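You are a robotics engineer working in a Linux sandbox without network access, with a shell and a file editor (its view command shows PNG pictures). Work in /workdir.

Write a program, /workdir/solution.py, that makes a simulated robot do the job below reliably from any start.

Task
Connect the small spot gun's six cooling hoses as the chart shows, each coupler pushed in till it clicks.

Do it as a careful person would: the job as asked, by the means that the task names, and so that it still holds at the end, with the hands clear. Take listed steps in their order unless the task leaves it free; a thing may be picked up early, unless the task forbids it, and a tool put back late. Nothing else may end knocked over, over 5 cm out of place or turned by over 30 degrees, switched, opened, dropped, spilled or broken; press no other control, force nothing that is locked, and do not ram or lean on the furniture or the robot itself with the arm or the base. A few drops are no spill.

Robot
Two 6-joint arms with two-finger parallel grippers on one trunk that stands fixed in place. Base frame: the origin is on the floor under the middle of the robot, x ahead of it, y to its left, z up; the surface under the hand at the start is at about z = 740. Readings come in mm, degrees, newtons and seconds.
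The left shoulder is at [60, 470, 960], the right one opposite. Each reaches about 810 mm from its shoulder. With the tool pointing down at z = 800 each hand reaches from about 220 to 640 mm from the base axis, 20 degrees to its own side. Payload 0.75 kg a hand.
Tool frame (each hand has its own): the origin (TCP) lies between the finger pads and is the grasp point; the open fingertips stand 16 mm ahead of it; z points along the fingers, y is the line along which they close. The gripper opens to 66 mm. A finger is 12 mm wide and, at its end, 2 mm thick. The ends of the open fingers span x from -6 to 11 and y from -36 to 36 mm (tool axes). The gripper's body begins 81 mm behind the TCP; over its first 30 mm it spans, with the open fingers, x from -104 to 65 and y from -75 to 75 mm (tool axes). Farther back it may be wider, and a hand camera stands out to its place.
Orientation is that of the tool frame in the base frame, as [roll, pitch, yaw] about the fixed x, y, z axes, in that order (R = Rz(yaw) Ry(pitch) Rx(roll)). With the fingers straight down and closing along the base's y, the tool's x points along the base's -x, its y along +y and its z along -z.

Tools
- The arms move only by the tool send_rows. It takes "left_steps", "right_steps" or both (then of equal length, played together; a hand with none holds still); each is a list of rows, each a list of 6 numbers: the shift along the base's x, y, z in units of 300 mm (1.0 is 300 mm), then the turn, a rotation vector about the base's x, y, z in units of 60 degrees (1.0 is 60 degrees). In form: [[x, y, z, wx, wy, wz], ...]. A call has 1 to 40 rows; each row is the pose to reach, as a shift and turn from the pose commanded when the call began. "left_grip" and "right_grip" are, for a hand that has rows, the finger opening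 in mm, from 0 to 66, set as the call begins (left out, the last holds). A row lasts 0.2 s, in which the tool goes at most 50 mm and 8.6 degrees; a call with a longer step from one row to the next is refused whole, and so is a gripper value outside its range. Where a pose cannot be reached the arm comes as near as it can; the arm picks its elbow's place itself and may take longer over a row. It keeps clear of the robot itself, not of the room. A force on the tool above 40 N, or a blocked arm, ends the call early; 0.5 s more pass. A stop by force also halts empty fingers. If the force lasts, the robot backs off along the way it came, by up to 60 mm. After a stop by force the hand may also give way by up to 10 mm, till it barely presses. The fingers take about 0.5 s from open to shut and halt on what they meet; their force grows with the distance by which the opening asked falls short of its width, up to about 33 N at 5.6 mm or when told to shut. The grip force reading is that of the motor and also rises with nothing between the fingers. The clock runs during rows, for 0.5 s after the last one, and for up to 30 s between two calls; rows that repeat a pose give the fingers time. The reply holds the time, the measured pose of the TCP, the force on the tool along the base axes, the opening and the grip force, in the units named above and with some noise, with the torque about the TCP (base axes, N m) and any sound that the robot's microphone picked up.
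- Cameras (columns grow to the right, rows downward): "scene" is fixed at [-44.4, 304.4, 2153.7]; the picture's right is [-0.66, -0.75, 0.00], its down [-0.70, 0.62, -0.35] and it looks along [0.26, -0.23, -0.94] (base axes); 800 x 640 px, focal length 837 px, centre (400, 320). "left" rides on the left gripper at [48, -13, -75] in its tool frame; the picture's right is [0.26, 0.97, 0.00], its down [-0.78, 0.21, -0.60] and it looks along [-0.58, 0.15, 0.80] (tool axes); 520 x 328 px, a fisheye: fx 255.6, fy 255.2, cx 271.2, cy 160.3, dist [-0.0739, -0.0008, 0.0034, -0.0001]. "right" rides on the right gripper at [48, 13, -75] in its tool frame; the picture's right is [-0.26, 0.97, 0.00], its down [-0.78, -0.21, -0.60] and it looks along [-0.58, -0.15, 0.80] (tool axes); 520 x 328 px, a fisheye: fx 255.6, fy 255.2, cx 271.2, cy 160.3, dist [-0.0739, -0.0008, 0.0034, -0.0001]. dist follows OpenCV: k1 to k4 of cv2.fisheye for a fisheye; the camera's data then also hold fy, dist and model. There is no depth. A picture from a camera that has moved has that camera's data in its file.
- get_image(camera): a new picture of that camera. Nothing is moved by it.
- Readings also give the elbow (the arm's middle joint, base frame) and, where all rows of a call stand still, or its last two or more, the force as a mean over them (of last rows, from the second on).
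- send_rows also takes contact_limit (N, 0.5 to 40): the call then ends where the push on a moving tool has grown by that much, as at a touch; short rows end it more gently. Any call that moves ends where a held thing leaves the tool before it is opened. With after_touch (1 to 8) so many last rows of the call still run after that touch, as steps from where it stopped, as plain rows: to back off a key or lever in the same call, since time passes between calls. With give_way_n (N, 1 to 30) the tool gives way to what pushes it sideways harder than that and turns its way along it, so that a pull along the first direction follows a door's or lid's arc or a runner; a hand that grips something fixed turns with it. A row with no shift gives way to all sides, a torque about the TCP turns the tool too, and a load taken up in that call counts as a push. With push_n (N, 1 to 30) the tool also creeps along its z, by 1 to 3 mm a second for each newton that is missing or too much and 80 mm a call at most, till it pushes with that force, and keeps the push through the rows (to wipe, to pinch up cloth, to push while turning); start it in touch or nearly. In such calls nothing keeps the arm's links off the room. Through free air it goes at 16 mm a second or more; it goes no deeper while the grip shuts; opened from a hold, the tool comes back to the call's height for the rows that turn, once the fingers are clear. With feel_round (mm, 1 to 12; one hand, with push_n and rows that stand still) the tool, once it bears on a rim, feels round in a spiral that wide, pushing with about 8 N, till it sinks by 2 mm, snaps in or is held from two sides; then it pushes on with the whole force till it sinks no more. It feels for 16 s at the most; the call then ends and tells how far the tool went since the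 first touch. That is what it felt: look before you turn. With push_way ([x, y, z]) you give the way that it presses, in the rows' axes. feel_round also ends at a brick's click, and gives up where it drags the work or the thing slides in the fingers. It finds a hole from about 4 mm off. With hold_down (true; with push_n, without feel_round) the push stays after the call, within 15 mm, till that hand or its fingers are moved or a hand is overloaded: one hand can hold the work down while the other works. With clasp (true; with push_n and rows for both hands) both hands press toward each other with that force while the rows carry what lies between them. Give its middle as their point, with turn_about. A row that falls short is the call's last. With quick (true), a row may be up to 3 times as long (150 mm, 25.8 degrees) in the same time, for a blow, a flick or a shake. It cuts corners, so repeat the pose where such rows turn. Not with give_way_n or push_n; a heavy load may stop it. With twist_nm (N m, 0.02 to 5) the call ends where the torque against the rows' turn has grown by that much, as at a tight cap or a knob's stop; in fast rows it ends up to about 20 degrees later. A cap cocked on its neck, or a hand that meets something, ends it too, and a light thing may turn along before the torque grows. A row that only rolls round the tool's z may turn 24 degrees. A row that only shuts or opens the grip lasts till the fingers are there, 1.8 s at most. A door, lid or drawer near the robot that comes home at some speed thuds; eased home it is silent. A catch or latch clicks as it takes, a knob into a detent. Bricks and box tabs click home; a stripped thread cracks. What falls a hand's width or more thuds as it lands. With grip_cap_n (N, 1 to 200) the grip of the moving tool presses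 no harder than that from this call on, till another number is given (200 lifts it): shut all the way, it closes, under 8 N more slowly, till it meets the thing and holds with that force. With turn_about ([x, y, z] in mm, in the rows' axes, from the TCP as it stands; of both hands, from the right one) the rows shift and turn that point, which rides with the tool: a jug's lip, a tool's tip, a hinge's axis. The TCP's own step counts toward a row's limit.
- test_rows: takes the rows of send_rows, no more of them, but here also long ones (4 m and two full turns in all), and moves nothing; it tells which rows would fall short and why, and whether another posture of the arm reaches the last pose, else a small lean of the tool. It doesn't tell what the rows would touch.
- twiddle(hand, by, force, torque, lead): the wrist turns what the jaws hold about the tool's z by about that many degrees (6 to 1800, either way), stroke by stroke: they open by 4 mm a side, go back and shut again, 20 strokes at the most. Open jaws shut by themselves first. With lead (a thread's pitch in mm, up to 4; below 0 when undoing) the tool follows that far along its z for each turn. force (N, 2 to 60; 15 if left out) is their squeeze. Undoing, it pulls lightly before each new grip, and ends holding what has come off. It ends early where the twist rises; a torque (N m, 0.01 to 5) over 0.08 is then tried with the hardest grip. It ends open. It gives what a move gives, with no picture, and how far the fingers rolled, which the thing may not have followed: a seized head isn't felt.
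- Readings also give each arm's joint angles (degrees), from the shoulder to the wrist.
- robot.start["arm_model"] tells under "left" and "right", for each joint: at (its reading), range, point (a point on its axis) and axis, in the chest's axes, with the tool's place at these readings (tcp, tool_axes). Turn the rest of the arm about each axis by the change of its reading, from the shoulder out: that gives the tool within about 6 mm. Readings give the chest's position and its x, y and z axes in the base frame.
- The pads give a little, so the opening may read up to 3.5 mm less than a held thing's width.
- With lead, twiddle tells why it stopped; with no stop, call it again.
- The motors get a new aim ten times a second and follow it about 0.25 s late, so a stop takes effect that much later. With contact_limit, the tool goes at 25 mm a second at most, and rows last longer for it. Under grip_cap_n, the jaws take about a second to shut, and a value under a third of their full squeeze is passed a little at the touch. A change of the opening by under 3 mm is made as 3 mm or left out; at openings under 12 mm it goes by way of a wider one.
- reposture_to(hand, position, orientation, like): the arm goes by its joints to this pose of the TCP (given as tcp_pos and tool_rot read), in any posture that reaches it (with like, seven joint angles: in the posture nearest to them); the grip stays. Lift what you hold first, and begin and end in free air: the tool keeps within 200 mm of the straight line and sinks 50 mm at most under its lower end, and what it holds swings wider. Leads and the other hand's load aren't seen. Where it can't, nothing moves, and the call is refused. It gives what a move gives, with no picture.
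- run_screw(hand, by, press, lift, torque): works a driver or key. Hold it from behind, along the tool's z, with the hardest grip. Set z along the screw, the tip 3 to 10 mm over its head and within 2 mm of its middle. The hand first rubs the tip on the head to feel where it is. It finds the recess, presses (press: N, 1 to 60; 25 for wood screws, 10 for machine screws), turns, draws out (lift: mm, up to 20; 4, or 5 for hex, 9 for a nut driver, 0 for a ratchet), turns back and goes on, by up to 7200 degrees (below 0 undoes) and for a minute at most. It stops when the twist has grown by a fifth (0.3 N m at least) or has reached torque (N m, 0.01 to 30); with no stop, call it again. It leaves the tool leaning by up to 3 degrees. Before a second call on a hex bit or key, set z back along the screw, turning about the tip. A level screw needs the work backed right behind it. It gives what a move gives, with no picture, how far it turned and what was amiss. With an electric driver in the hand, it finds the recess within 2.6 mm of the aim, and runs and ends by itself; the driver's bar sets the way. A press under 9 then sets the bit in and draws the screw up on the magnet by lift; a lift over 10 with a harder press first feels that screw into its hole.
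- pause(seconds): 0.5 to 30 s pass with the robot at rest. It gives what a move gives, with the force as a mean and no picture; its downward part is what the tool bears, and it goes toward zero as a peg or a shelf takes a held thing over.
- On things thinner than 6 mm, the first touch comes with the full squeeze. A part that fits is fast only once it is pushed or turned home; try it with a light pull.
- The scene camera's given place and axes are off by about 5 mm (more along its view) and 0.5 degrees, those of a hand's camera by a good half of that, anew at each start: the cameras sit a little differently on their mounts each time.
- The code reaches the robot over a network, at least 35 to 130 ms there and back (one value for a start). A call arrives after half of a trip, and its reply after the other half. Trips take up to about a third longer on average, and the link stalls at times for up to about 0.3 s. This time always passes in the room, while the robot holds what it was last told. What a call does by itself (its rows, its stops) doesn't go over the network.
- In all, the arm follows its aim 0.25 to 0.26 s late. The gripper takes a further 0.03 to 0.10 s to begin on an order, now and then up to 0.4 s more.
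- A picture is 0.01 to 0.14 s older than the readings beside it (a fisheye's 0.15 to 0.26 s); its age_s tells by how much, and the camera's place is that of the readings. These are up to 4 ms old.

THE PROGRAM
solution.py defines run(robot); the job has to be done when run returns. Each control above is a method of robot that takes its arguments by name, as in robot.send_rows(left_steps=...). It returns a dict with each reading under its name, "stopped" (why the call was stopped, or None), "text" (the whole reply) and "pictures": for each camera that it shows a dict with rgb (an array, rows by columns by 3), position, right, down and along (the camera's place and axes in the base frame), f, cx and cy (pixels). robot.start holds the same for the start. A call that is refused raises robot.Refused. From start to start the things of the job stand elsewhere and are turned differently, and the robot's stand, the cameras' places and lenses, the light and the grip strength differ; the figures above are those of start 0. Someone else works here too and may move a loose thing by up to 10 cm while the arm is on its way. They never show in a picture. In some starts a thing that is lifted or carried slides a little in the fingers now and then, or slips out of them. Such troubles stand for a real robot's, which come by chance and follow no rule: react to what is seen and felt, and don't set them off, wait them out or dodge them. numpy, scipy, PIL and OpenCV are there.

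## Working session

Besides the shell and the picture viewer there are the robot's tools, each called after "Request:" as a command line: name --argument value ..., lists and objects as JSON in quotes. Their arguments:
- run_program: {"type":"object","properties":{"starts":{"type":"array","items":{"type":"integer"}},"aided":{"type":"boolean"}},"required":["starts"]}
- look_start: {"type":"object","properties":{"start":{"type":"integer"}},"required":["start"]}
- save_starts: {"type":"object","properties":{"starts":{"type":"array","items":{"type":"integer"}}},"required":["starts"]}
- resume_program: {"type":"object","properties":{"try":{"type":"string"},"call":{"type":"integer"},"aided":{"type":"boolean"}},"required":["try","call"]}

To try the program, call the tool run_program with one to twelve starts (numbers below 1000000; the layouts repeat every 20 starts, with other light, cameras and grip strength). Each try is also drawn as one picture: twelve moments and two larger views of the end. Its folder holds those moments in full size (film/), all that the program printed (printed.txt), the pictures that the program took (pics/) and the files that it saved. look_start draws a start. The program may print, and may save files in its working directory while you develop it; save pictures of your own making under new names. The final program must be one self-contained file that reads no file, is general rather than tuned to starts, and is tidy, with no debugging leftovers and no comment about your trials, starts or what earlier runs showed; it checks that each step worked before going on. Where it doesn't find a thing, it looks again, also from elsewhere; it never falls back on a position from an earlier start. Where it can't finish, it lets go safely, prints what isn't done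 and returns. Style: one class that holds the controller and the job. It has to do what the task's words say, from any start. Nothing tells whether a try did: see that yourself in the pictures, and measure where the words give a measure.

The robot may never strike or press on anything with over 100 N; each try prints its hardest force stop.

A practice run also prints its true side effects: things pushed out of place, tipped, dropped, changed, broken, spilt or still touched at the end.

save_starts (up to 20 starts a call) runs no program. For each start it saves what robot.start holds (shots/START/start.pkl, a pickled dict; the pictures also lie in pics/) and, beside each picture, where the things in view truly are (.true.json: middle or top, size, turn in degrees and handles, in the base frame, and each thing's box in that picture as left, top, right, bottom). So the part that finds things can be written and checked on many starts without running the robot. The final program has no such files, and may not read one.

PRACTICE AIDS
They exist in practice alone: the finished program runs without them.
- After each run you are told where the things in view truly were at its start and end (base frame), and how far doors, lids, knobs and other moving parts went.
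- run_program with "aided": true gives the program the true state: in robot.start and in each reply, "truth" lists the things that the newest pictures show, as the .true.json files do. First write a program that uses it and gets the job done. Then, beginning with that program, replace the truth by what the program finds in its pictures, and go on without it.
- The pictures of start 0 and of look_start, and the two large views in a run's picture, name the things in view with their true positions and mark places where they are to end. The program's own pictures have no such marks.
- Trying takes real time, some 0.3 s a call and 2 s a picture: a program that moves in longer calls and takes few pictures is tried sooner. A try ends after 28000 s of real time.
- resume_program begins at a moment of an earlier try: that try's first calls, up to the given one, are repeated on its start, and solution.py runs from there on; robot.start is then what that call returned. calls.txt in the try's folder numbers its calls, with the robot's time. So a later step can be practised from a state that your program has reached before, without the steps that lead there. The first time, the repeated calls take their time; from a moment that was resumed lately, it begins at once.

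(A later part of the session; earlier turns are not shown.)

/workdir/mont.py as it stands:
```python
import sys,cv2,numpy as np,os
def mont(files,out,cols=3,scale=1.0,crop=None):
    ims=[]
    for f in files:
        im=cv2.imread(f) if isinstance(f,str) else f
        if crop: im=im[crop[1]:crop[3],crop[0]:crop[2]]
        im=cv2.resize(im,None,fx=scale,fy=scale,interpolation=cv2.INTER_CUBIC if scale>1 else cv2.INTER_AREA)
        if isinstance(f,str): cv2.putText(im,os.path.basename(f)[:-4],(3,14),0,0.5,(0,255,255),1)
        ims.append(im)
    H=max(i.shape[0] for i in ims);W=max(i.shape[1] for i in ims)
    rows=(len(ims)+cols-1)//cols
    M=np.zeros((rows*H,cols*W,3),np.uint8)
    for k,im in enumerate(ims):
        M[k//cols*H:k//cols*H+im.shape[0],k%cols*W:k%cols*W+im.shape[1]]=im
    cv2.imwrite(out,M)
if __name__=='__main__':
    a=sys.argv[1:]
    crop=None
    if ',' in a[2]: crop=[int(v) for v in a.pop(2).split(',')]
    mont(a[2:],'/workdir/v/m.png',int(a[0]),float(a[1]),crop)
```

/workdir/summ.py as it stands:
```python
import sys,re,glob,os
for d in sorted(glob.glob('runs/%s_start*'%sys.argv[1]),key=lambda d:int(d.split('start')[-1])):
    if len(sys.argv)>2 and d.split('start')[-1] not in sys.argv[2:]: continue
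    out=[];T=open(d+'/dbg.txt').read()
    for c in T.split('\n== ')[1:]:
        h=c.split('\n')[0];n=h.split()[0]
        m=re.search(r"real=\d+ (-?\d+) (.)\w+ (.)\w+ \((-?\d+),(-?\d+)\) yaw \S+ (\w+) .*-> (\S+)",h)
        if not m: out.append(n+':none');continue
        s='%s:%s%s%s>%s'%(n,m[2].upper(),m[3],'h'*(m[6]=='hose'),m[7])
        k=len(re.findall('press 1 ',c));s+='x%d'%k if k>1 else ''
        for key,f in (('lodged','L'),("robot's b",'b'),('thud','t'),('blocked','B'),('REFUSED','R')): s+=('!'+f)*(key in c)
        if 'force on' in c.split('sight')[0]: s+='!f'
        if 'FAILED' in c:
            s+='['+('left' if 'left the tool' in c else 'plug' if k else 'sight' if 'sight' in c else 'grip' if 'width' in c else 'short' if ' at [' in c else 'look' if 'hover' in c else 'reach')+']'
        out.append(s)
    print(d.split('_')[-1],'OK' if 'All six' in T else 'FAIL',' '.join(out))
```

Request:
run_program --starts '[136,561,130,578,142,144,145,146,147,148,150,151]'

```text
start 136: the program ran to its end; ended at 1806 s after 896 calls; force stops 14, the hardest at 49 N; side effects: none; picture: runs/045_start136/film.png
truly, at the start (base frame, mm): blue cooling hose middle [255.0, -139.0, 745.0]; blue hose coupler middle [277.0, 110.0, 748.0], turned -5.0 degrees; blue hose coupler middle [248.0, -389.0, 748.0], turned 3.0 degrees; blue cooling hose middle [237.0, -56.0, 746.0]; blue hose coupler middle [261.0, 192.0, 748.0], turned 176.0 degrees; blue hose coupler middle [222.0, -306.0, 749.0], turned -5.0 degrees; blue cooling hose middle [298.0, 6.0, 745.0]; blue hose coupler middle [304.0, 256.0, 748.0], turned -1.0 degrees; blue hose coupler middle [292.0, -244.0, 748.0], turned -1.0 degrees; red cooling hose middle [342.0, 73.0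, 745.0]; red hose coupler middle [346.0, 323.0, 748.0], turned 0.0 degrees; red hose coupler middle [339.0, -177.0, 748.0], turned 0.0 degrees; red cooling hose middle [419.0, -99.0, 745.0]; red hose coupler middle [367.0, 145.0, 748.0], turned 15.0 degrees; red hose coupler middle [460.0, -346.0, 748.0], turned 8.0 degrees; red cooling hose middle [424.0, -43.0, 748.0]
truly, at the end (base frame, mm): blue cooling hose middle [351.0, -63.0, 776.0]; blue hose coupler middle [472.0, 54.0, 802.0], turned 2.0 degrees; blue hose coupler middle [471.0, -155.0, 801.0], turned -91.0 degrees; blue cooling hose middle [363.0, -133.0, 784.0]; blue hose coupler middle [472.0, -285.0, 802.0], turned 88.0 degrees; blue hose coupler middle [472.0, 18.0, 802.0], turned 92.0 degrees; blue cooling hose middle [349.0, 176.0, 773.0]; blue hose coupler middle [471.0, 256.0, 802.0], turned 79.0 degrees; blue hose coupler middle [472.0, 90.0, 802.0], turned -89.0 degrees; red cooling hose middle [353.0, 99.0, 780.0]; red hose coupler middle [472.0, 220.0, 802.0], turned 91.0 degrees; red hose coupler middle [471.0, -18.0, 802.0], turned 90.0 degrees; red cooling hose middle [354.0, -206.0, 771.0]; red hose coupler middle [472.0, -90.0, 802.0], turned 31.0 degrees; red hose coupler middle [472.0, -321.0, 802.0], turned 93.0 degrees; red cooling hose middle [347.0, -128.0, 772.0]
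All six hoses are connected.

start 561: the program ran to its end; ended at 876 s after 524 calls; force stops 18, the hardest at 40 N; side effects: none; picture: runs/045_start561/film.png
truly, at the start (base frame, mm): blue cooling hose middle [221.0, -20.0, 745.0]; blue hose coupler middle [229.0, 230.0, 748.0], turned -2.0 degrees; blue hose coupler middle [213.0, -270.0, 748.0], turned -2.0 degrees; blue cooling hose middle [287.0, 53.0, 745.0]; blue hose coupler middle [293.0, 303.0, 748.0], turned -1.0 degrees; blue hose coupler middle [282.0, -197.0, 748.0], turned -1.0 degrees; blue cooling hose middle [302.0, -81.0, 745.0]; blue hose coupler middle [316.0, 168.0, 748.0], turned -3.0 degrees; blue hose coupler middle [288.0, -331.0, 748.0], turned -3.0 degrees; red cooling hose middle [356.0, 68.0, 745.0]; red hose coupler middle [356.0, 318.0, 748.0], turned 0.0 degrees; red hose coupler middle [356.0, -182.0, 748.0], turned 0.0 degrees; red cooling hose middle [398.0, -69.0, 745.0]; red hose coupler middle [388.0, 180.0, 748.0], turned 3.0 degrees; red hose coupler middle [409.0, -319.0, 748.0], turned 3.0 degrees; red cooling hose middle [468.0, 144.0, 745.0]
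truly, at the end (base frame, mm): blue cooling hose middle [347.0, 173.0, 777.0]; blue hose coupler middle [472.0, 256.0, 802.0], turned -89.0 degrees; blue hose coupler middle [472.0, 90.0, 802.0], turned -88.0 degrees; blue cooling hose middle [365.0, -125.0, 779.0]; blue hose coupler middle [472.0, 18.0, 802.0], turned 87.0 degrees; blue hose coupler middle [472.0, -285.0, 802.0], turned 90.0 degrees; blue cooling hose middle [363.0, -61.0, 787.0]; blue hose coupler middle [471.0, 54.0, 802.0], turned -69.0 degrees; blue hose coupler middle [472.0, -155.0, 802.0], turned -89.0 degrees; red cooling hose middle [353.0, 102.0, 778.0]; red hose coupler middle [472.0, 220.0, 802.0], turned -82.0 degrees; red hose coupler middle [472.0, -18.0, 802.0], turned -90.0 degrees; red cooling hose middle [345.0, -126.0, 778.0]; red hose coupler middle [472.0, -54.0, 802.0], turned -90.0 degrees; red hose coupler middle [472.0, -191.0, 802.0], turned -90.0 degrees; red cooling hose middle [354.0, -206.0, 771.0]
All six hoses are connected.

start 130: the program ran to its end; ended at 937 s after 537 calls; force stops 21, the hardest at 54 N; side effects: none; picture: runs/045_start130/film.png
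truly, at the start (base frame, mm): blue cooling hose middle [250.0, -7.0, 745.0]; blue hose coupler middle [246.0, 243.0, 748.0], turned 1.0 degrees; blue hose coupler middle [254.0, -257.0, 748.0], turned 1.0 degrees; blue cooling hose middle [281.0, 139.0, 745.0]; blue hose coupler middle [305.0, 388.0, 748.0], turned -8.0 degrees; blue hose coupler middle [266.0, -110.0, 748.0], turned -6.0 degrees; blue cooling hose middle [403.0, -49.0, 751.0]; blue hose coupler middle [478.0, 186.0, 749.0], turned 160.0 degrees; blue hose coupler middle [393.0, -294.0, 748.0], turned 8.0 degrees; red cooling hose middle [370.0, 208.0, 745.0]; red hose coupler middle [366.0, 458.0, 748.0], turned -1.0 degrees; red hose coupler middle [405.0, -38.0, 748.0], turned 18.0 degrees; red cooling hose middle [477.0, -25.0, 745.0]; red hose coupler middle [453.0, 224.0, 748.0], turned 17.0 degrees; red hose coupler middle [500.0, -274.0, 748.0], turned 10.0 degrees; red cooling hose middle [435.0, 210.0, 745.0]
truly, at the end (base frame, mm): blue cooling hose middle [386.0, -45.0, 792.0]; blue hose coupler middle [471.0, 118.0, 802.0], turned -89.0 degrees; blue hose coupler middle [471.0, -185.0, 802.0], turned -91.0 degrees; blue cooling hose middle [360.0, 228.0, 786.0]; blue hose coupler middle [472.0, 355.0, 802.0], turned -77.0 degrees; blue hose coupler middle [472.0, 189.0, 802.0], turned -90.0 degrees; blue cooling hose middle [347.0, 45.0, 786.0]; blue hose coupler middle [472.0, 154.0, 802.0], turned 91.0 degrees; blue hose coupler middle [472.0, -55.0, 802.0], turned 90.0 degrees; red cooling hose middle [374.0, 36.0, 786.0]; red hose coupler middle [472.0, 46.0, 802.0], turned 90.0 degrees; red hose coupler middle [471.0, -90.0, 802.0], turned -91.0 degrees; red cooling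 hose middle [352.0, -106.0, 777.0]; red hose coupler middle [472.0, 10.0, 802.0], turned -85.0 degrees; red hose coupler middle [472.0, -221.0, 802.0], turned 92.0 degrees; red cooling hose middle [357.0, 201.0, 771.0]
All six hoses are connected.

start 578: the program ran to its end; ended at 759 s after 463 calls; force stops 20, the hardest at 40 N; side effects: none; picture: runs/045_start578/film.png
truly, at the start (base frame, mm): blue cooling hose middle [216.0, -39.0, 745.0]; blue hose coupler middle [216.0, 211.0, 748.0], turned 0.0 degrees; blue hose coupler middle [217.0, -289.0, 748.0], turned 0.0 degrees; blue cooling hose middle [279.0, 58.0, 745.0]; blue hose coupler middle [295.0, 308.0, 748.0], turned -4.0 degrees; blue hose coupler middle [264.0, -191.0, 748.0], turned -4.0 degrees; blue cooling hose middle [311.0, -95.0, 745.0]; blue hose coupler middle [318.0, 155.0, 748.0], turned -2.0 degrees; blue hose coupler middle [304.0, -345.0, 748.0], turned -1.0 degrees; red cooling hose middle [408.0, 142.0, 745.0]; red hose coupler middle [461.0, 385.0, 748.0], turned -7.0 degrees; red hose coupler middle [354.0, -102.0, 748.0], turned -6.0 degrees; red cooling hose middle [457.0, -97.0, 745.0]; red hose coupler middle [455.0, 153.0, 748.0], turned 8.0 degrees; red hose coupler middle [459.0, -347.0, 748.0], turned 2.0 degrees; red cooling hose middle [445.0, 51.0, 753.0]
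truly, at the end (base frame, mm): blue cooling hose middle [348.0, 173.0, 773.0]; blue hose coupler middle [472.0, 256.0, 802.0], turned -87.0 degrees; blue hose coupler middle [472.0, 90.0, 802.0], turned -87.0 degrees; blue cooling hose middle [363.0, -132.0, 787.0]; blue hose coupler middle [472.0, 18.0, 802.0], turned -90.0 degrees; blue hose coupler middle [472.0, -285.0, 802.0], turned -90.0 degrees; blue cooling hose middle [350.0, -50.0, 777.0]; blue hose coupler middle [472.0, 54.0, 802.0], turned -75.0 degrees; blue hose coupler middle [472.0, -155.0, 802.0], turned -92.0 degrees; red cooling hose middle [346.0, -122.0, 772.0]; red hose coupler middle [472.0, -54.0, 802.0], turned -90.0 degrees; red hose coupler middle [471.0, -191.0, 802.0], turned 93.0 degrees; red cooling hose middle [354.0, -206.0, 772.0]; red hose coupler middle [472.0, -90.0, 802.0], turned 77.0 degrees; red hose coupler middle [472.0, -321.0, 802.0], turned 92.0 degrees; red cooling hose middle [356.0, 100.0, 772.0]
All six hoses are connected.

start 142: the program ran to its end; ended at 932 s after 549 calls; force stops 16, the hardest at 40 N; side effects: none; picture: runs/045_start142/film.png
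truly, at the start (base frame, mm): blue cooling hose middle [262.0, -101.0, 745.0]; blue hose coupler middle [249.0, 149.0, 748.0], turned 3.0 degrees; blue hose coupler middle [275.0, -351.0, 748.0], turned 3.0 degrees; blue cooling hose middle [305.0, 81.0, 745.0]; blue hose coupler middle [336.0, 329.0, 748.0], turned -7.0 degrees; blue hose coupler middle [278.0, -167.0, 748.0], turned -7.0 degrees; blue cooling hose middle [312.0, -88.0, 747.0]; blue hose coupler middle [275.0, 159.0, 749.0], turned -74.0 degrees; blue hose coupler middle [328.0, -337.0, 748.0], turned 5.0 degrees; red cooling hose middle [384.0, 109.0, 745.0]; red hose coupler middle [446.0, 351.0, 748.0], turned -17.0 degrees; red hose coupler middle [335.0, -136.0, 748.0], turned -12.0 degrees; red cooling hose middle [470.0, -122.0, 745.0]; red hose coupler middle [467.0, 128.0, 748.0], turned 1.0 degrees; red cooling hose middle [427.0, -91.0, 745.0]; red hose coupler middle [450.0, 157.0, 748.0], turned -12.0 degrees
truly, at the end (base frame, mm): blue cooling hose middle [349.0, -103.0, 777.0]; blue hose coupler middle [472.0, 4.0, 802.0], turned -90.0 degrees; blue hose coupler middle [471.0, -205.0, 802.0], turned -94.0 degrees; blue cooling hose middle [346.0, 125.0, 776.0]; blue hose coupler middle [472.0, 206.0, 802.0], turned 74.0 degrees; blue hose coupler middle [471.0, 40.0, 802.0], turned -89.0 degrees; blue cooling hose middle [363.0, -184.0, 786.0]; blue hose coupler middle [471.0, -32.0, 802.0], turned -95.0 degrees; blue hose coupler middle [472.0, -335.0, 802.0], turned 91.0 degrees; red cooling hose middle [355.0, 41.0, 773.0]; red hose coupler middle [472.0, 170.0, 802.0], turned -89.0 degrees; red hose coupler middle [472.0, -68.0, 802.0], turned -93.0 degrees; red cooling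 hose middle [354.0, -256.0, 772.0]; red hose coupler middle [472.0, -140.0, 802.0], turned -90.0 degrees; red hose coupler middle [472.0, -371.0, 802.0], turned 93.0 degrees; red cooling hose middle [347.0, -168.0, 773.0]
All six hoses are connected.

start 144: the program ran to its end; ended at 1133 s after 658 calls; force stops 25, the hardest at 40 N; side effects: none; picture: runs/045_start144/film.png
truly, at the start (base frame, mm): blue cooling hose middle [238.0, -33.0, 745.0]; blue hose coupler middle [213.0, 216.0, 748.0], turned 6.0 degrees; blue hose coupler middle [263.0, -282.0, 748.0], turned 6.0 degrees; blue cooling hose middle [255.0, 110.0, 745.0]; blue hose coupler middle [233.0, 360.0, 748.0], turned 5.0 degrees; blue hose coupler middle [277.0, -139.0, 748.0], turned 5.0 degrees; blue cooling hose middle [351.0, -161.0, 745.0]; blue hose coupler middle [302.0, 84.0, 748.0], turned 8.0 degrees; blue hose coupler middle [404.0, -405.0, 748.0], turned 7.0 degrees; red cooling hose middle [372.0, -71.0, 747.0]; red hose coupler middle [431.0, 171.0, 748.0], turned -11.0 degrees; red hose coupler middle [301.0, -310.0, 749.0], turned 168.0 degrees; red cooling hose middle [352.0, 31.0, 748.0]; red hose coupler middle [314.0, 278.0, 748.0], turned 7.0 degrees; red hose coupler middle [400.0, -214.0, 749.0], turned -75.0 degrees; red cooling hose middle [464.0, 138.0, 745.0]
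truly, at the end (base frame, mm): blue cooling hose middle [363.0, -132.0, 783.0]; blue hose coupler middle [472.0, 18.0, 802.0], turned -88.0 degrees; blue hose coupler middle [472.0, -285.0, 802.0], turned -91.0 degrees; blue cooling hose middle [347.0, 174.0, 777.0]; blue hose coupler middle [472.0, 256.0, 802.0], turned -88.0 degrees; blue hose coupler middle [472.0, 89.0, 802.0], turned -89.0 degrees; blue cooling hose middle [352.0, -53.0, 771.0]; blue hose coupler middle [472.0, 54.0, 801.0], turned -86.0 degrees; blue hose coupler middle [472.0, -155.0, 801.0], turned -147.0 degrees; red cooling hose middle [350.0, -205.0, 791.0]; red hose coupler middle [472.0, -90.0, 802.0], turned -91.0 degrees; red hose coupler middle [472.0, -321.0, 802.0], turned -99.0 degrees; red cooling hose middle [351.0, -86.0, 787.0]; red hose coupler middle [472.0, -54.0, 802.0], turned -89.0 degrees; red hose coupler middle [472.0, -191.0, 802.0], turned -159.0 degrees; red cooling hose middle [355.0, 97.0, 775.0]
All six hoses are connected.

start 145: the program ran to its end; ended at 986 s after 577 calls; force stops 21, the hardest at 40 N; side effects: none; picture: runs/045_start145/film.png
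truly, at the start (base frame, mm): blue cooling hose middle [310.0, -26.0, 749.0]; blue hose coupler middle [389.0, 205.0, 749.0], turned 154.0 degrees; blue hose coupler middle [296.0, -273.0, 748.0], turned 0.0 degrees; blue cooling hose middle [297.0, 171.0, 745.0]; blue hose coupler middle [272.0, 420.0, 748.0], turned 1.0 degrees; blue hose coupler middle [323.0, -77.0, 748.0], turned 3.0 degrees; blue cooling hose middle [351.0, -13.0, 745.0]; blue hose coupler middle [357.0, 237.0, 748.0], turned 6.0 degrees; blue hose coupler middle [347.0, -263.0, 748.0], turned 1.0 degrees; red cooling hose middle [406.0, 184.0, 745.0]; red hose coupler middle [420.0, 434.0, 748.0], turned -2.0 degrees; red hose coupler middle [392.0, -65.0, 748.0], turned -3.0 degrees; red cooling hose middle [471.0, -109.0, 745.0]; red hose coupler middle [486.0, 140.0, 748.0], turned 15.0 degrees; red hose coupler middle [427.0, -355.0, 748.0], turned -12.0 degrees; red cooling hose middle [436.0, -113.0, 747.0]
truly, at the end (base frame, mm): blue cooling hose middle [399.0, -1.0, 781.0]; blue hose coupler middle [522.0, 104.0, 802.0], turned 90.0 degrees; blue hose coupler middle [522.0, -105.0, 802.0], turned 89.0 degrees; blue cooling hose middle [398.0, 222.0, 772.0]; blue hose coupler middle [522.0, 306.0, 802.0], turned 51.0 degrees; blue hose coupler middle [522.0, 140.0, 802.0], turned 95.0 degrees; blue cooling hose middle [415.0, -82.0, 777.0]; blue hose coupler middle [521.0, 68.0, 802.0], turned -79.0 degrees; blue hose coupler middle [522.0, -235.0, 802.0], turned -92.0 degrees; red cooling hose middle [403.0, 150.0, 782.0]; red hose coupler middle [522.0, 270.0, 802.0], turned -81.0 degrees; red hose coupler middle [522.0, 32.0, 802.0], turned -76.0 degrees; red cooling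 hose middle [404.0, -156.0, 771.0]; red hose coupler middle [522.0, -40.0, 802.0], turned -88.0 degrees; red hose coupler middle [522.0, -271.0, 802.0], turned -145.0 degrees; red cooling hose middle [395.0, -72.0, 775.0]
All six hoses are connected.

start 146: the program ran to its end; ended at 1157 s after 641 calls; force stops 23, the hardest at 40 N; side effects: none; picture: runs/045_start146/film.png
truly, at the start (base frame, mm): blue cooling hose middle [224.0, -25.0, 745.0]; blue hose coupler middle [207.0, 224.0, 748.0], turned 12.0 degrees; blue hose coupler middle [219.0, -274.0, 748.0], turned -1.0 degrees; blue cooling hose middle [254.0, 108.0, 745.0]; blue hose coupler middle [246.0, 358.0, 748.0], turned 7.0 degrees; blue hose coupler middle [255.0, -142.0, 748.0], turned 2.0 degrees; blue cooling hose middle [386.0, -68.0, 745.0]; blue hose coupler middle [455.0, 172.0, 748.0], turned -12.0 degrees; blue hose coupler middle [321.0, -309.0, 748.0], turned -10.0 degrees; red cooling hose middle [312.0, 45.0, 745.0]; red hose coupler middle [292.0, 294.0, 748.0], turned 4.0 degrees; red hose coupler middle [331.0, -204.0, 748.0], turned -179.0 degrees; red cooling hose middle [365.0, -61.0, 748.0]; red hose coupler middle [314.0, 183.0, 748.0], turned 21.0 degrees; red hose coupler middle [389.0, -309.0, 748.0], turned 2.0 degrees; red cooling hose middle [416.0, -24.0, 748.0]
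truly, at the end (base frame, mm): blue cooling hose middle [351.0, -49.0, 772.0]; blue hose coupler middle [472.0, 54.0, 802.0], turned -87.0 degrees; blue hose coupler middle [471.0, -155.0, 802.0], turned -91.0 degrees; blue cooling hose middle [362.0, -131.0, 789.0]; blue hose coupler middle [471.0, 18.0, 802.0], turned -91.0 degrees; blue hose coupler middle [472.0, -285.0, 802.0], turned -89.0 degrees; blue cooling hose middle [348.0, 174.0, 772.0]; blue hose coupler middle [472.0, 256.0, 802.0], turned 86.0 degrees; blue hose coupler middle [472.0, 90.0, 802.0], turned 150.0 degrees; red cooling hose middle [353.0, 100.0, 778.0]; red hose coupler middle [472.0, 220.0, 802.0], turned 90.0 degrees; red hose coupler middle [472.0, -18.0, 802.0], turned 90.0 degrees; red cooling hose middle [346.0, -124.0, 775.0]; red hose coupler middle [472.0, -54.0, 802.0], turned -69.0 degrees; red hose coupler middle [472.0, -191.0, 802.0], turned 92.0 degrees; red cooling hose middle [353.0, -195.0, 773.0]
All six hoses are connected.

start 147: the program ran to its end; ended at 1466 s after 745 calls; force stops 21, the hardest at 40 N; side effects: none; picture: runs/045_start147/film.png
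truly, at the start (base frame, mm): blue cooling hose middle [244.0, -104.0, 745.0]; blue hose coupler middle [244.0, 146.0, 748.0], turned 0.0 degrees; blue hose coupler middle [245.0, -354.0, 748.0], turned 0.0 degrees; blue cooling hose middle [272.0, 108.0, 745.0]; blue hose coupler middle [277.0, 358.0, 748.0], turned -1.0 degrees; blue hose coupler middle [268.0, -142.0, 748.0], turned -1.0 degrees; blue cooling hose middle [301.0, -150.0, 745.0]; blue hose coupler middle [311.0, 100.0, 748.0], turned -1.0 degrees; blue hose coupler middle [292.0, -400.0, 748.0], turned -1.0 degrees; red cooling hose middle [468.0, 13.0, 745.0]; red hose coupler middle [475.0, 263.0, 748.0], turned 0.0 degrees; red hose coupler middle [458.0, -237.0, 748.0], turned -2.0 degrees; red cooling hose middle [505.0, -129.0, 747.0]; red hose coupler middle [487.0, 120.0, 748.0], turned 5.0 degrees; red hose coupler middle [522.0, -378.0, 749.0], turned -84.0 degrees; red cooling hose middle [371.0, 99.0, 745.0]
truly, at the end (base frame, mm): blue cooling hose middle [349.0, 177.0, 772.0]; blue hose coupler middle [472.0, 256.0, 802.0], turned -82.0 degrees; blue hose coupler middle [472.0, 90.0, 802.0], turned -90.0 degrees; blue cooling hose middle [362.0, -132.0, 791.0]; blue hose coupler middle [472.0, 18.0, 802.0], turned -89.0 degrees; blue hose coupler middle [472.0, -285.0, 802.0], turned -91.0 degrees; blue cooling hose middle [350.0, -52.0, 776.0]; blue hose coupler middle [472.0, 54.0, 802.0], turned -88.0 degrees; blue hose coupler middle [472.0, -155.0, 802.0], turned 151.0 degrees; red cooling hose middle [345.0, -125.0, 773.0]; red hose coupler middle [471.0, -54.0, 802.0], turned -86.0 degrees; red hose coupler middle [472.0, -191.0, 802.0], turned -91.0 degrees; red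 cooling hose middle [354.0, -205.0, 772.0]; red hose coupler middle [472.0, -90.0, 802.0], turned -88.0 degrees; red hose coupler middle [472.0, -321.0, 802.0], turned -91.0 degrees; red cooling hose middle [354.0, 98.0, 781.0]
All six hoses are connected.

start 148: the program ran to its end; ended at 913 s after 539 calls; force stops 22, the hardest at 40 N; side effects: none; picture: runs/045_start148/film.png
truly, at the start (base frame, mm): blue cooling hose middle [280.0, -22.0, 745.0]; blue hose coupler middle [278.0, 228.0, 748.0], turned 0.0 degrees; blue hose coupler middle [281.0, -272.0, 748.0], turned 0.0 degrees; blue cooling hose middle [321.0, 151.0, 745.0]; blue hose coupler middle [311.0, 400.0, 748.0], turned 2.0 degrees; blue hose coupler middle [331.0, -99.0, 748.0], turned 2.0 degrees; blue cooling hose middle [466.0, -14.0, 749.0]; blue hose coupler middle [491.0, 234.0, 750.0], turned 173.0 degrees; blue hose coupler middle [451.0, -263.0, 748.0], turned -3.0 degrees; red cooling hose middle [427.0, 209.0, 748.0]; red hose coupler middle [390.0, 455.0, 748.0], turned -1.0 degrees; red hose coupler middle [488.0, -33.0, 749.0], turned -163.0 degrees; red cooling hose middle [478.0, 129.0, 747.0]; red hose coupler middle [521.0, 375.0, 748.0], turned -4.0 degrees; red hose coupler middle [423.0, -114.0, 748.0], turned -9.0 degrees; red cooling hose middle [495.0, 150.0, 745.0]
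truly, at the end (base frame, mm): blue cooling hose middle [398.0, 46.0, 785.0]; blue hose coupler middle [522.0, 154.0, 802.0], turned -92.0 degrees; blue hose coupler middle [522.0, -55.0, 802.0], turned 89.0 degrees; blue cooling hose middle [398.0, 270.0, 774.0]; blue hose coupler middle [522.0, 356.0, 802.0], turned -90.0 degrees; blue hose coupler middle [522.0, 190.0, 802.0], turned 83.0 degrees; blue cooling hose middle [413.0, -33.0, 789.0]; blue hose coupler middle [521.0, 118.0, 802.0], turned 90.0 degrees; blue hose coupler middle [522.0, -185.0, 802.0], turned 86.0 degrees; red cooling hose middle [406.0, 208.0, 778.0]; red hose coupler middle [522.0, 320.0, 802.0], turned -91.0 degrees; red hose coupler middle [522.0, 82.0, 802.0], turned -90.0 degrees; red cooling hose middle [398.0, -18.0, 774.0]; red hose coupler middle [522.0, 46.0, 802.0], turned 93.0 degrees; red hose coupler middle [522.0, -91.0, 802.0], turned 90.0 degrees; red cooling hose middle [402.0, -106.0, 777.0]
All six hoses are connected.

start 150: the program ran to its end; ended at 1178 s after 664 calls; force stops 18, the hardest at 54 N; side effects: none; picture: runs/045_start150/film.png
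truly, at the start (base frame, mm): blue cooling hose middle [250.0, -7.0, 745.0]; blue hose coupler middle [246.0, 243.0, 748.0], turned 1.0 degrees; blue hose coupler middle [254.0, -257.0, 748.0], turned 1.0 degrees; blue cooling hose middle [281.0, 139.0, 745.0]; blue hose coupler middle [305.0, 388.0, 748.0], turned -8.0 degrees; blue hose coupler middle [266.0, -110.0, 748.0], turned -6.0 degrees; blue cooling hose middle [403.0, -49.0, 751.0]; blue hose coupler middle [478.0, 186.0, 749.0], turned 160.0 degrees; blue hose coupler middle [393.0, -294.0, 748.0], turned 8.0 degrees; red cooling hose middle [370.0, 208.0, 745.0]; red hose coupler middle [366.0, 458.0, 748.0], turned -1.0 degrees; red hose coupler middle [405.0, -38.0, 748.0], turned 18.0 degrees; red cooling hose middle [477.0, -25.0, 745.0]; red hose coupler middle [453.0, 224.0, 748.0], turned 17.0 degrees; red hose coupler middle [500.0, -274.0, 748.0], turned 10.0 degrees; red cooling hose middle [435.0, 210.0, 745.0]
truly, at the end (base frame, mm): blue cooling hose middle [358.0, 19.0, 779.0]; blue hose coupler middle [472.0, 154.0, 802.0], turned -88.0 degrees; blue hose coupler middle [472.0, -56.0, 802.0], turned -95.0 degrees; blue cooling hose middle [348.0, 272.0, 772.0]; blue hose coupler middle [472.0, 356.0, 802.0], turned -75.0 degrees; blue hose coupler middle [472.0, 190.0, 802.0], turned -90.0 degrees; blue cooling hose middle [367.0, -23.0, 779.0]; blue hose coupler middle [472.0, 118.0, 802.0], turned -90.0 degrees; blue hose coupler middle [472.0, -185.0, 802.0], turned -81.0 degrees; red cooling hose middle [351.0, -106.0, 781.0]; red hose coupler middle [471.0, 10.0, 802.0], turned -91.0 degrees; red hose coupler middle [472.0, -221.0, 802.0], turned -91.0 degrees; red cooling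 hose middle [344.0, -28.0, 779.0]; red hose coupler middle [472.0, 46.0, 802.0], turned 87.0 degrees; red hose coupler middle [472.0, -91.0, 802.0], turned 93.0 degrees; red cooling hose middle [354.0, 201.0, 773.0]
All six hoses are connected.

start 151: the program ran to its end; ended at 824 s after 501 calls; force stops 27, the hardest at 44 N; side effects: none; picture: runs/045_start151/film.png
truly, at the start (base frame, mm): blue cooling hose middle [285.0, -91.0, 745.0]; blue hose coupler middle [276.0, 159.0, 748.0], turned 2.0 degrees; blue hose coupler middle [295.0, -340.0, 748.0], turned 2.0 degrees; blue cooling hose middle [309.0, -3.0, 745.0]; blue hose coupler middle [307.0, 247.0, 748.0], turned 1.0 degrees; blue hose coupler middle [311.0, -253.0, 748.0], turned 1.0 degrees; blue cooling hose middle [360.0, -57.0, 745.0]; blue hose coupler middle [358.0, 194.0, 748.0], turned 0.0 degrees; blue hose coupler middle [361.0, -307.0, 748.0], turned 0.0 degrees; red cooling hose middle [397.0, 20.0, 745.0]; red hose coupler middle [418.0, 269.0, 748.0], turned -4.0 degrees; red hose coupler middle [376.0, -229.0, 748.0], turned -4.0 degrees; red cooling hose middle [480.0, -134.0, 745.0]; red hose coupler middle [525.0, 111.0, 748.0], turned -12.0 degrees; red hose coupler middle [418.0, -376.0, 748.0], turned -16.0 degrees; red cooling hose middle [488.0, -43.0, 748.0]
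truly, at the end (base frame, mm): blue cooling hose middle [399.0, -103.0, 779.0]; blue hose coupler middle [522.0, 4.0, 802.0], turned -88.0 degrees; blue hose coupler middle [522.0, -205.0, 802.0], turned -60.0 degrees; blue cooling hose middle [396.0, 121.0, 781.0]; blue hose coupler middle [522.0, 206.0, 802.0], turned 89.0 degrees; blue hose coupler middle [521.0, 40.0, 802.0], turned 90.0 degrees; blue cooling hose middle [413.0, -183.0, 783.0]; blue hose coupler middle [522.0, -32.0, 802.0], turned -90.0 degrees; blue hose coupler middle [522.0, -335.0, 802.0], turned -90.0 degrees; red cooling hose middle [402.0, 51.0, 781.0]; red hose coupler middle [522.0, 170.0, 802.0], turned -89.0 degrees; red hose coupler middle [522.0, -68.0, 802.0], turned -91.0 degrees; red cooling hose middle [405.0, -254.0, 772.0]; red hose coupler middle [522.0, -140.0, 802.0], turned -88.0 degrees; red hose coupler middle [522.0, -371.0, 802.0], turned -116.0 degrees; red cooling hose middle [397.0, -180.0, 771.0]
All six hoses are connected.
```

```bash
cd /workdir && python3 summ.py 045 | cut -c1-900; python3 mont.py 3 0.62 $(for d in runs/045_start*; do ls $d/top*.jpg | tail -1; done)
```

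```text
start130 OK 1:Lb>~[grip] 2:Lr>~ 3:Lr>~ 4:Lb>~ 5:Lr>~ 6:Rr>~[left] 7:Rr>F 8:Lr>6 9:Lr>B 10:Lr>4 11:Lb>2 12:Rb>C 13:Lb>3 14:Rb>E 15:Lb>A 16:Lb>1 17:Lr>5 18:Rr>D[sight] 19:Rr>D
start136 OK 1:Rr>~ 2:Lr>~ 3:Rr>~[left] 4:Rr>~ 5:Rr>F 6:Rr>6 7:Rr>D 8:Lr>5 9:Lb>2 10:Rb>C 11:Lbh>~[look] 12:Lbh>~[look] 13:Lbh>~[look] 14:Rb>E 15:Rbh>~ 16:Rbh>~!f 17:Rbh>~ 18:Rb>E~!L 19:Rb>E 20:Lbh>~ 21:Lbh>~ 22:Rbh>~ 23:Lbh>~ 24:Lbh>~[grip] 25:Lb>3[sight] 26:Rb>3 27:Lr>~ 28:Lb>A 29:Lbh>~ 30:Lbh>~ 31:Lbh>~ 32:Lbh>~ 33:Lbh>~ 34:Lb>1 35:Rr>4[sight] 36:Rr>4 37:Lr>B!t[left] 38:Lrh>~ 39:Lrh>~ 40:Lr>Bx2
start142 OK 1:Rb>~ 2:Rr>~ 3:Rr>~ 4:Lr>~ 5:Lrh>~ 6:Rr>F 7:Rr>6 8:Rr>5 9:Rr>D 10:Lr>4 11:Lr>B 12:Rb>C 13:Lb>2 14:Rb>3[sight] 15:Rb>E 16:Rb>3 17:Lb>A 18:Lbh>~ 19:Lb>1x2
start144 OK 1:Rr>~ 2:Lr>~ 3:Lr>~ 4:Rr>4 5:Lrh>~ 6:Lr>B 7:Lb>2[short] 8:Rb>C 9:Rb>2[sight] 10:Lb>2 11:Lb>3 12:Rb>E 13:Rr>F 14:Rr>6!b[short] 15:Rr>6!b[grip] 16:Rrh>~ 17:Rr>6 18:Rr>D 19:Lr>5 20:Lb>A 21:Lb>1!b[sight] 22:Lb>1[left] 23:Lbh>~ 24:Lb>1
start145 OK 1:Lb>~ 2:Lr>~ 3:Lr>~ 4:Rr>~ 5:Rr>F 6:Lr>6 7:Lr>5 8:Rr>D 9:Lb>3 10:Rb>E 11:Rb>C 12:Lb>2[sight] 13:Lbh>~[grip] 14:Lb>2 15:Lb>A 16:Lb>1 17:Lr>B 18:Lr>4[grip] 19:Rrh>~ 20:Lrh>~ 21:Lr>4
start146 OK 1:Rr>~ 2:Lr>~ 3:Rr>~ 4:Rr>~ 5:Lb>A 6:Lb>1 7:Rr>F 8:Rr>6 9:Rr>4[sight] 10:Lb>2 11:Rb>C!b 12:Rr>D 13:Lr>5!b[short] 14:Rr>5[sight] 15:Lr>5!b[short] 16:Rrh>~[grip] 17:Rrh>~ 18:Rr>5 19:Rr>4 20:Lr>B 21:Rb>E!b!f[short] 22:Lb>3 23:Rb>~ 24:Rb>E
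start147 OK 1:Rr>~ 2:Rr>~ 3:Rr>~ 4:Rr>~ 5:Rr>6 6:Rr>F 7:Lr>5 8:Rrh>~ 9:Rr>D 10:Lbh>~ 11:Rb>C 12:Lb>2 13:Rr>4[plug] 14:Lr>B 15:Lr>4[grip] 16:Lrh>~ 17:Lrh>~!f 18:Rr>~ 19:Lr>4[reach] 20:Lrh>~ 21:Lr>B~!L!R 22:Lb>A 23:Lbh>~ 24:Lb>1 25:Lrh>~ 26:Lr>B 27:Lr>4[sight] 28:Lr>4 29:Rb>E 30:Lb>3
start148 OK 1:Lr>~ 2:Rb>~ 3:Lb>~ 4:Rr>~ 5:Rr>F 6:Lr>6 7:Lr>5 8:Rr>D 9:Lr>B 10:Lr>4[short] 11:Lr>4[short] 12:Lrh>~ 13:Lr>4 14:Lb>1 15:Lb>A 16:Rb>E 17:Lb>3 18:Rb>C 19:Lb>2
start150 OK 1:Lb>~[grip] 2:Lr>~ 3:Lb>~ 4:Lr>~ 5:Lr>~ 6:Lr>5 7:Rr>D 8:Lr>B!f[short] 9:Rb>C 10:Lb>2 11:Lr>B 12:Lr>4 13:Lb>3 14:Rb>E 15:Rr>F[sight] 16:Lb>A 17:Lb>1!t!f[grip] 18:Lb>1 19:Rr>F[left] 20:Lrh>~ 21:Rr>F 22:Lr>6!f[short] 23:Rrh>~ 24:Lr>6x2[plug] 25:Rr>6
start151 OK 1:Lr>~ 2:Rr>~ 3:Lr>~ 4:Rr>F 5:Rr>6x2!L 6:Rr>D 7:Rr>5 8:Lb>3 9:Rb>E 10:Rb>C 11:Lb>2 12:Lr>B 13:Rr>4 14:Rb>1 15:Lb>A
start561 OK 1:Rr>~[left] 2:Lr>~ 3:Rr>~ 4:Rr>~ 5:Rr>F 6:Rr>6x2 7:Rr>5 8:Rr>D 9:Lb>2x3 10:Rb>C 11:Rb>E 12:Rb>3 13:Lr>B 14:Rr>4 15:Lb>A 16:Lb>1!b
start578 OK 1:Rr>~ 2:Rr>F 3:Rr>6 4:Rr>D 5:Lr>5 6:Lb>2 7:Rb>C 8:Lr>B 9:Lrh>~ 10:Lr>4x2 11:Lb>3 12:Rb>E 13:Lb>A 14:Lb>1
```

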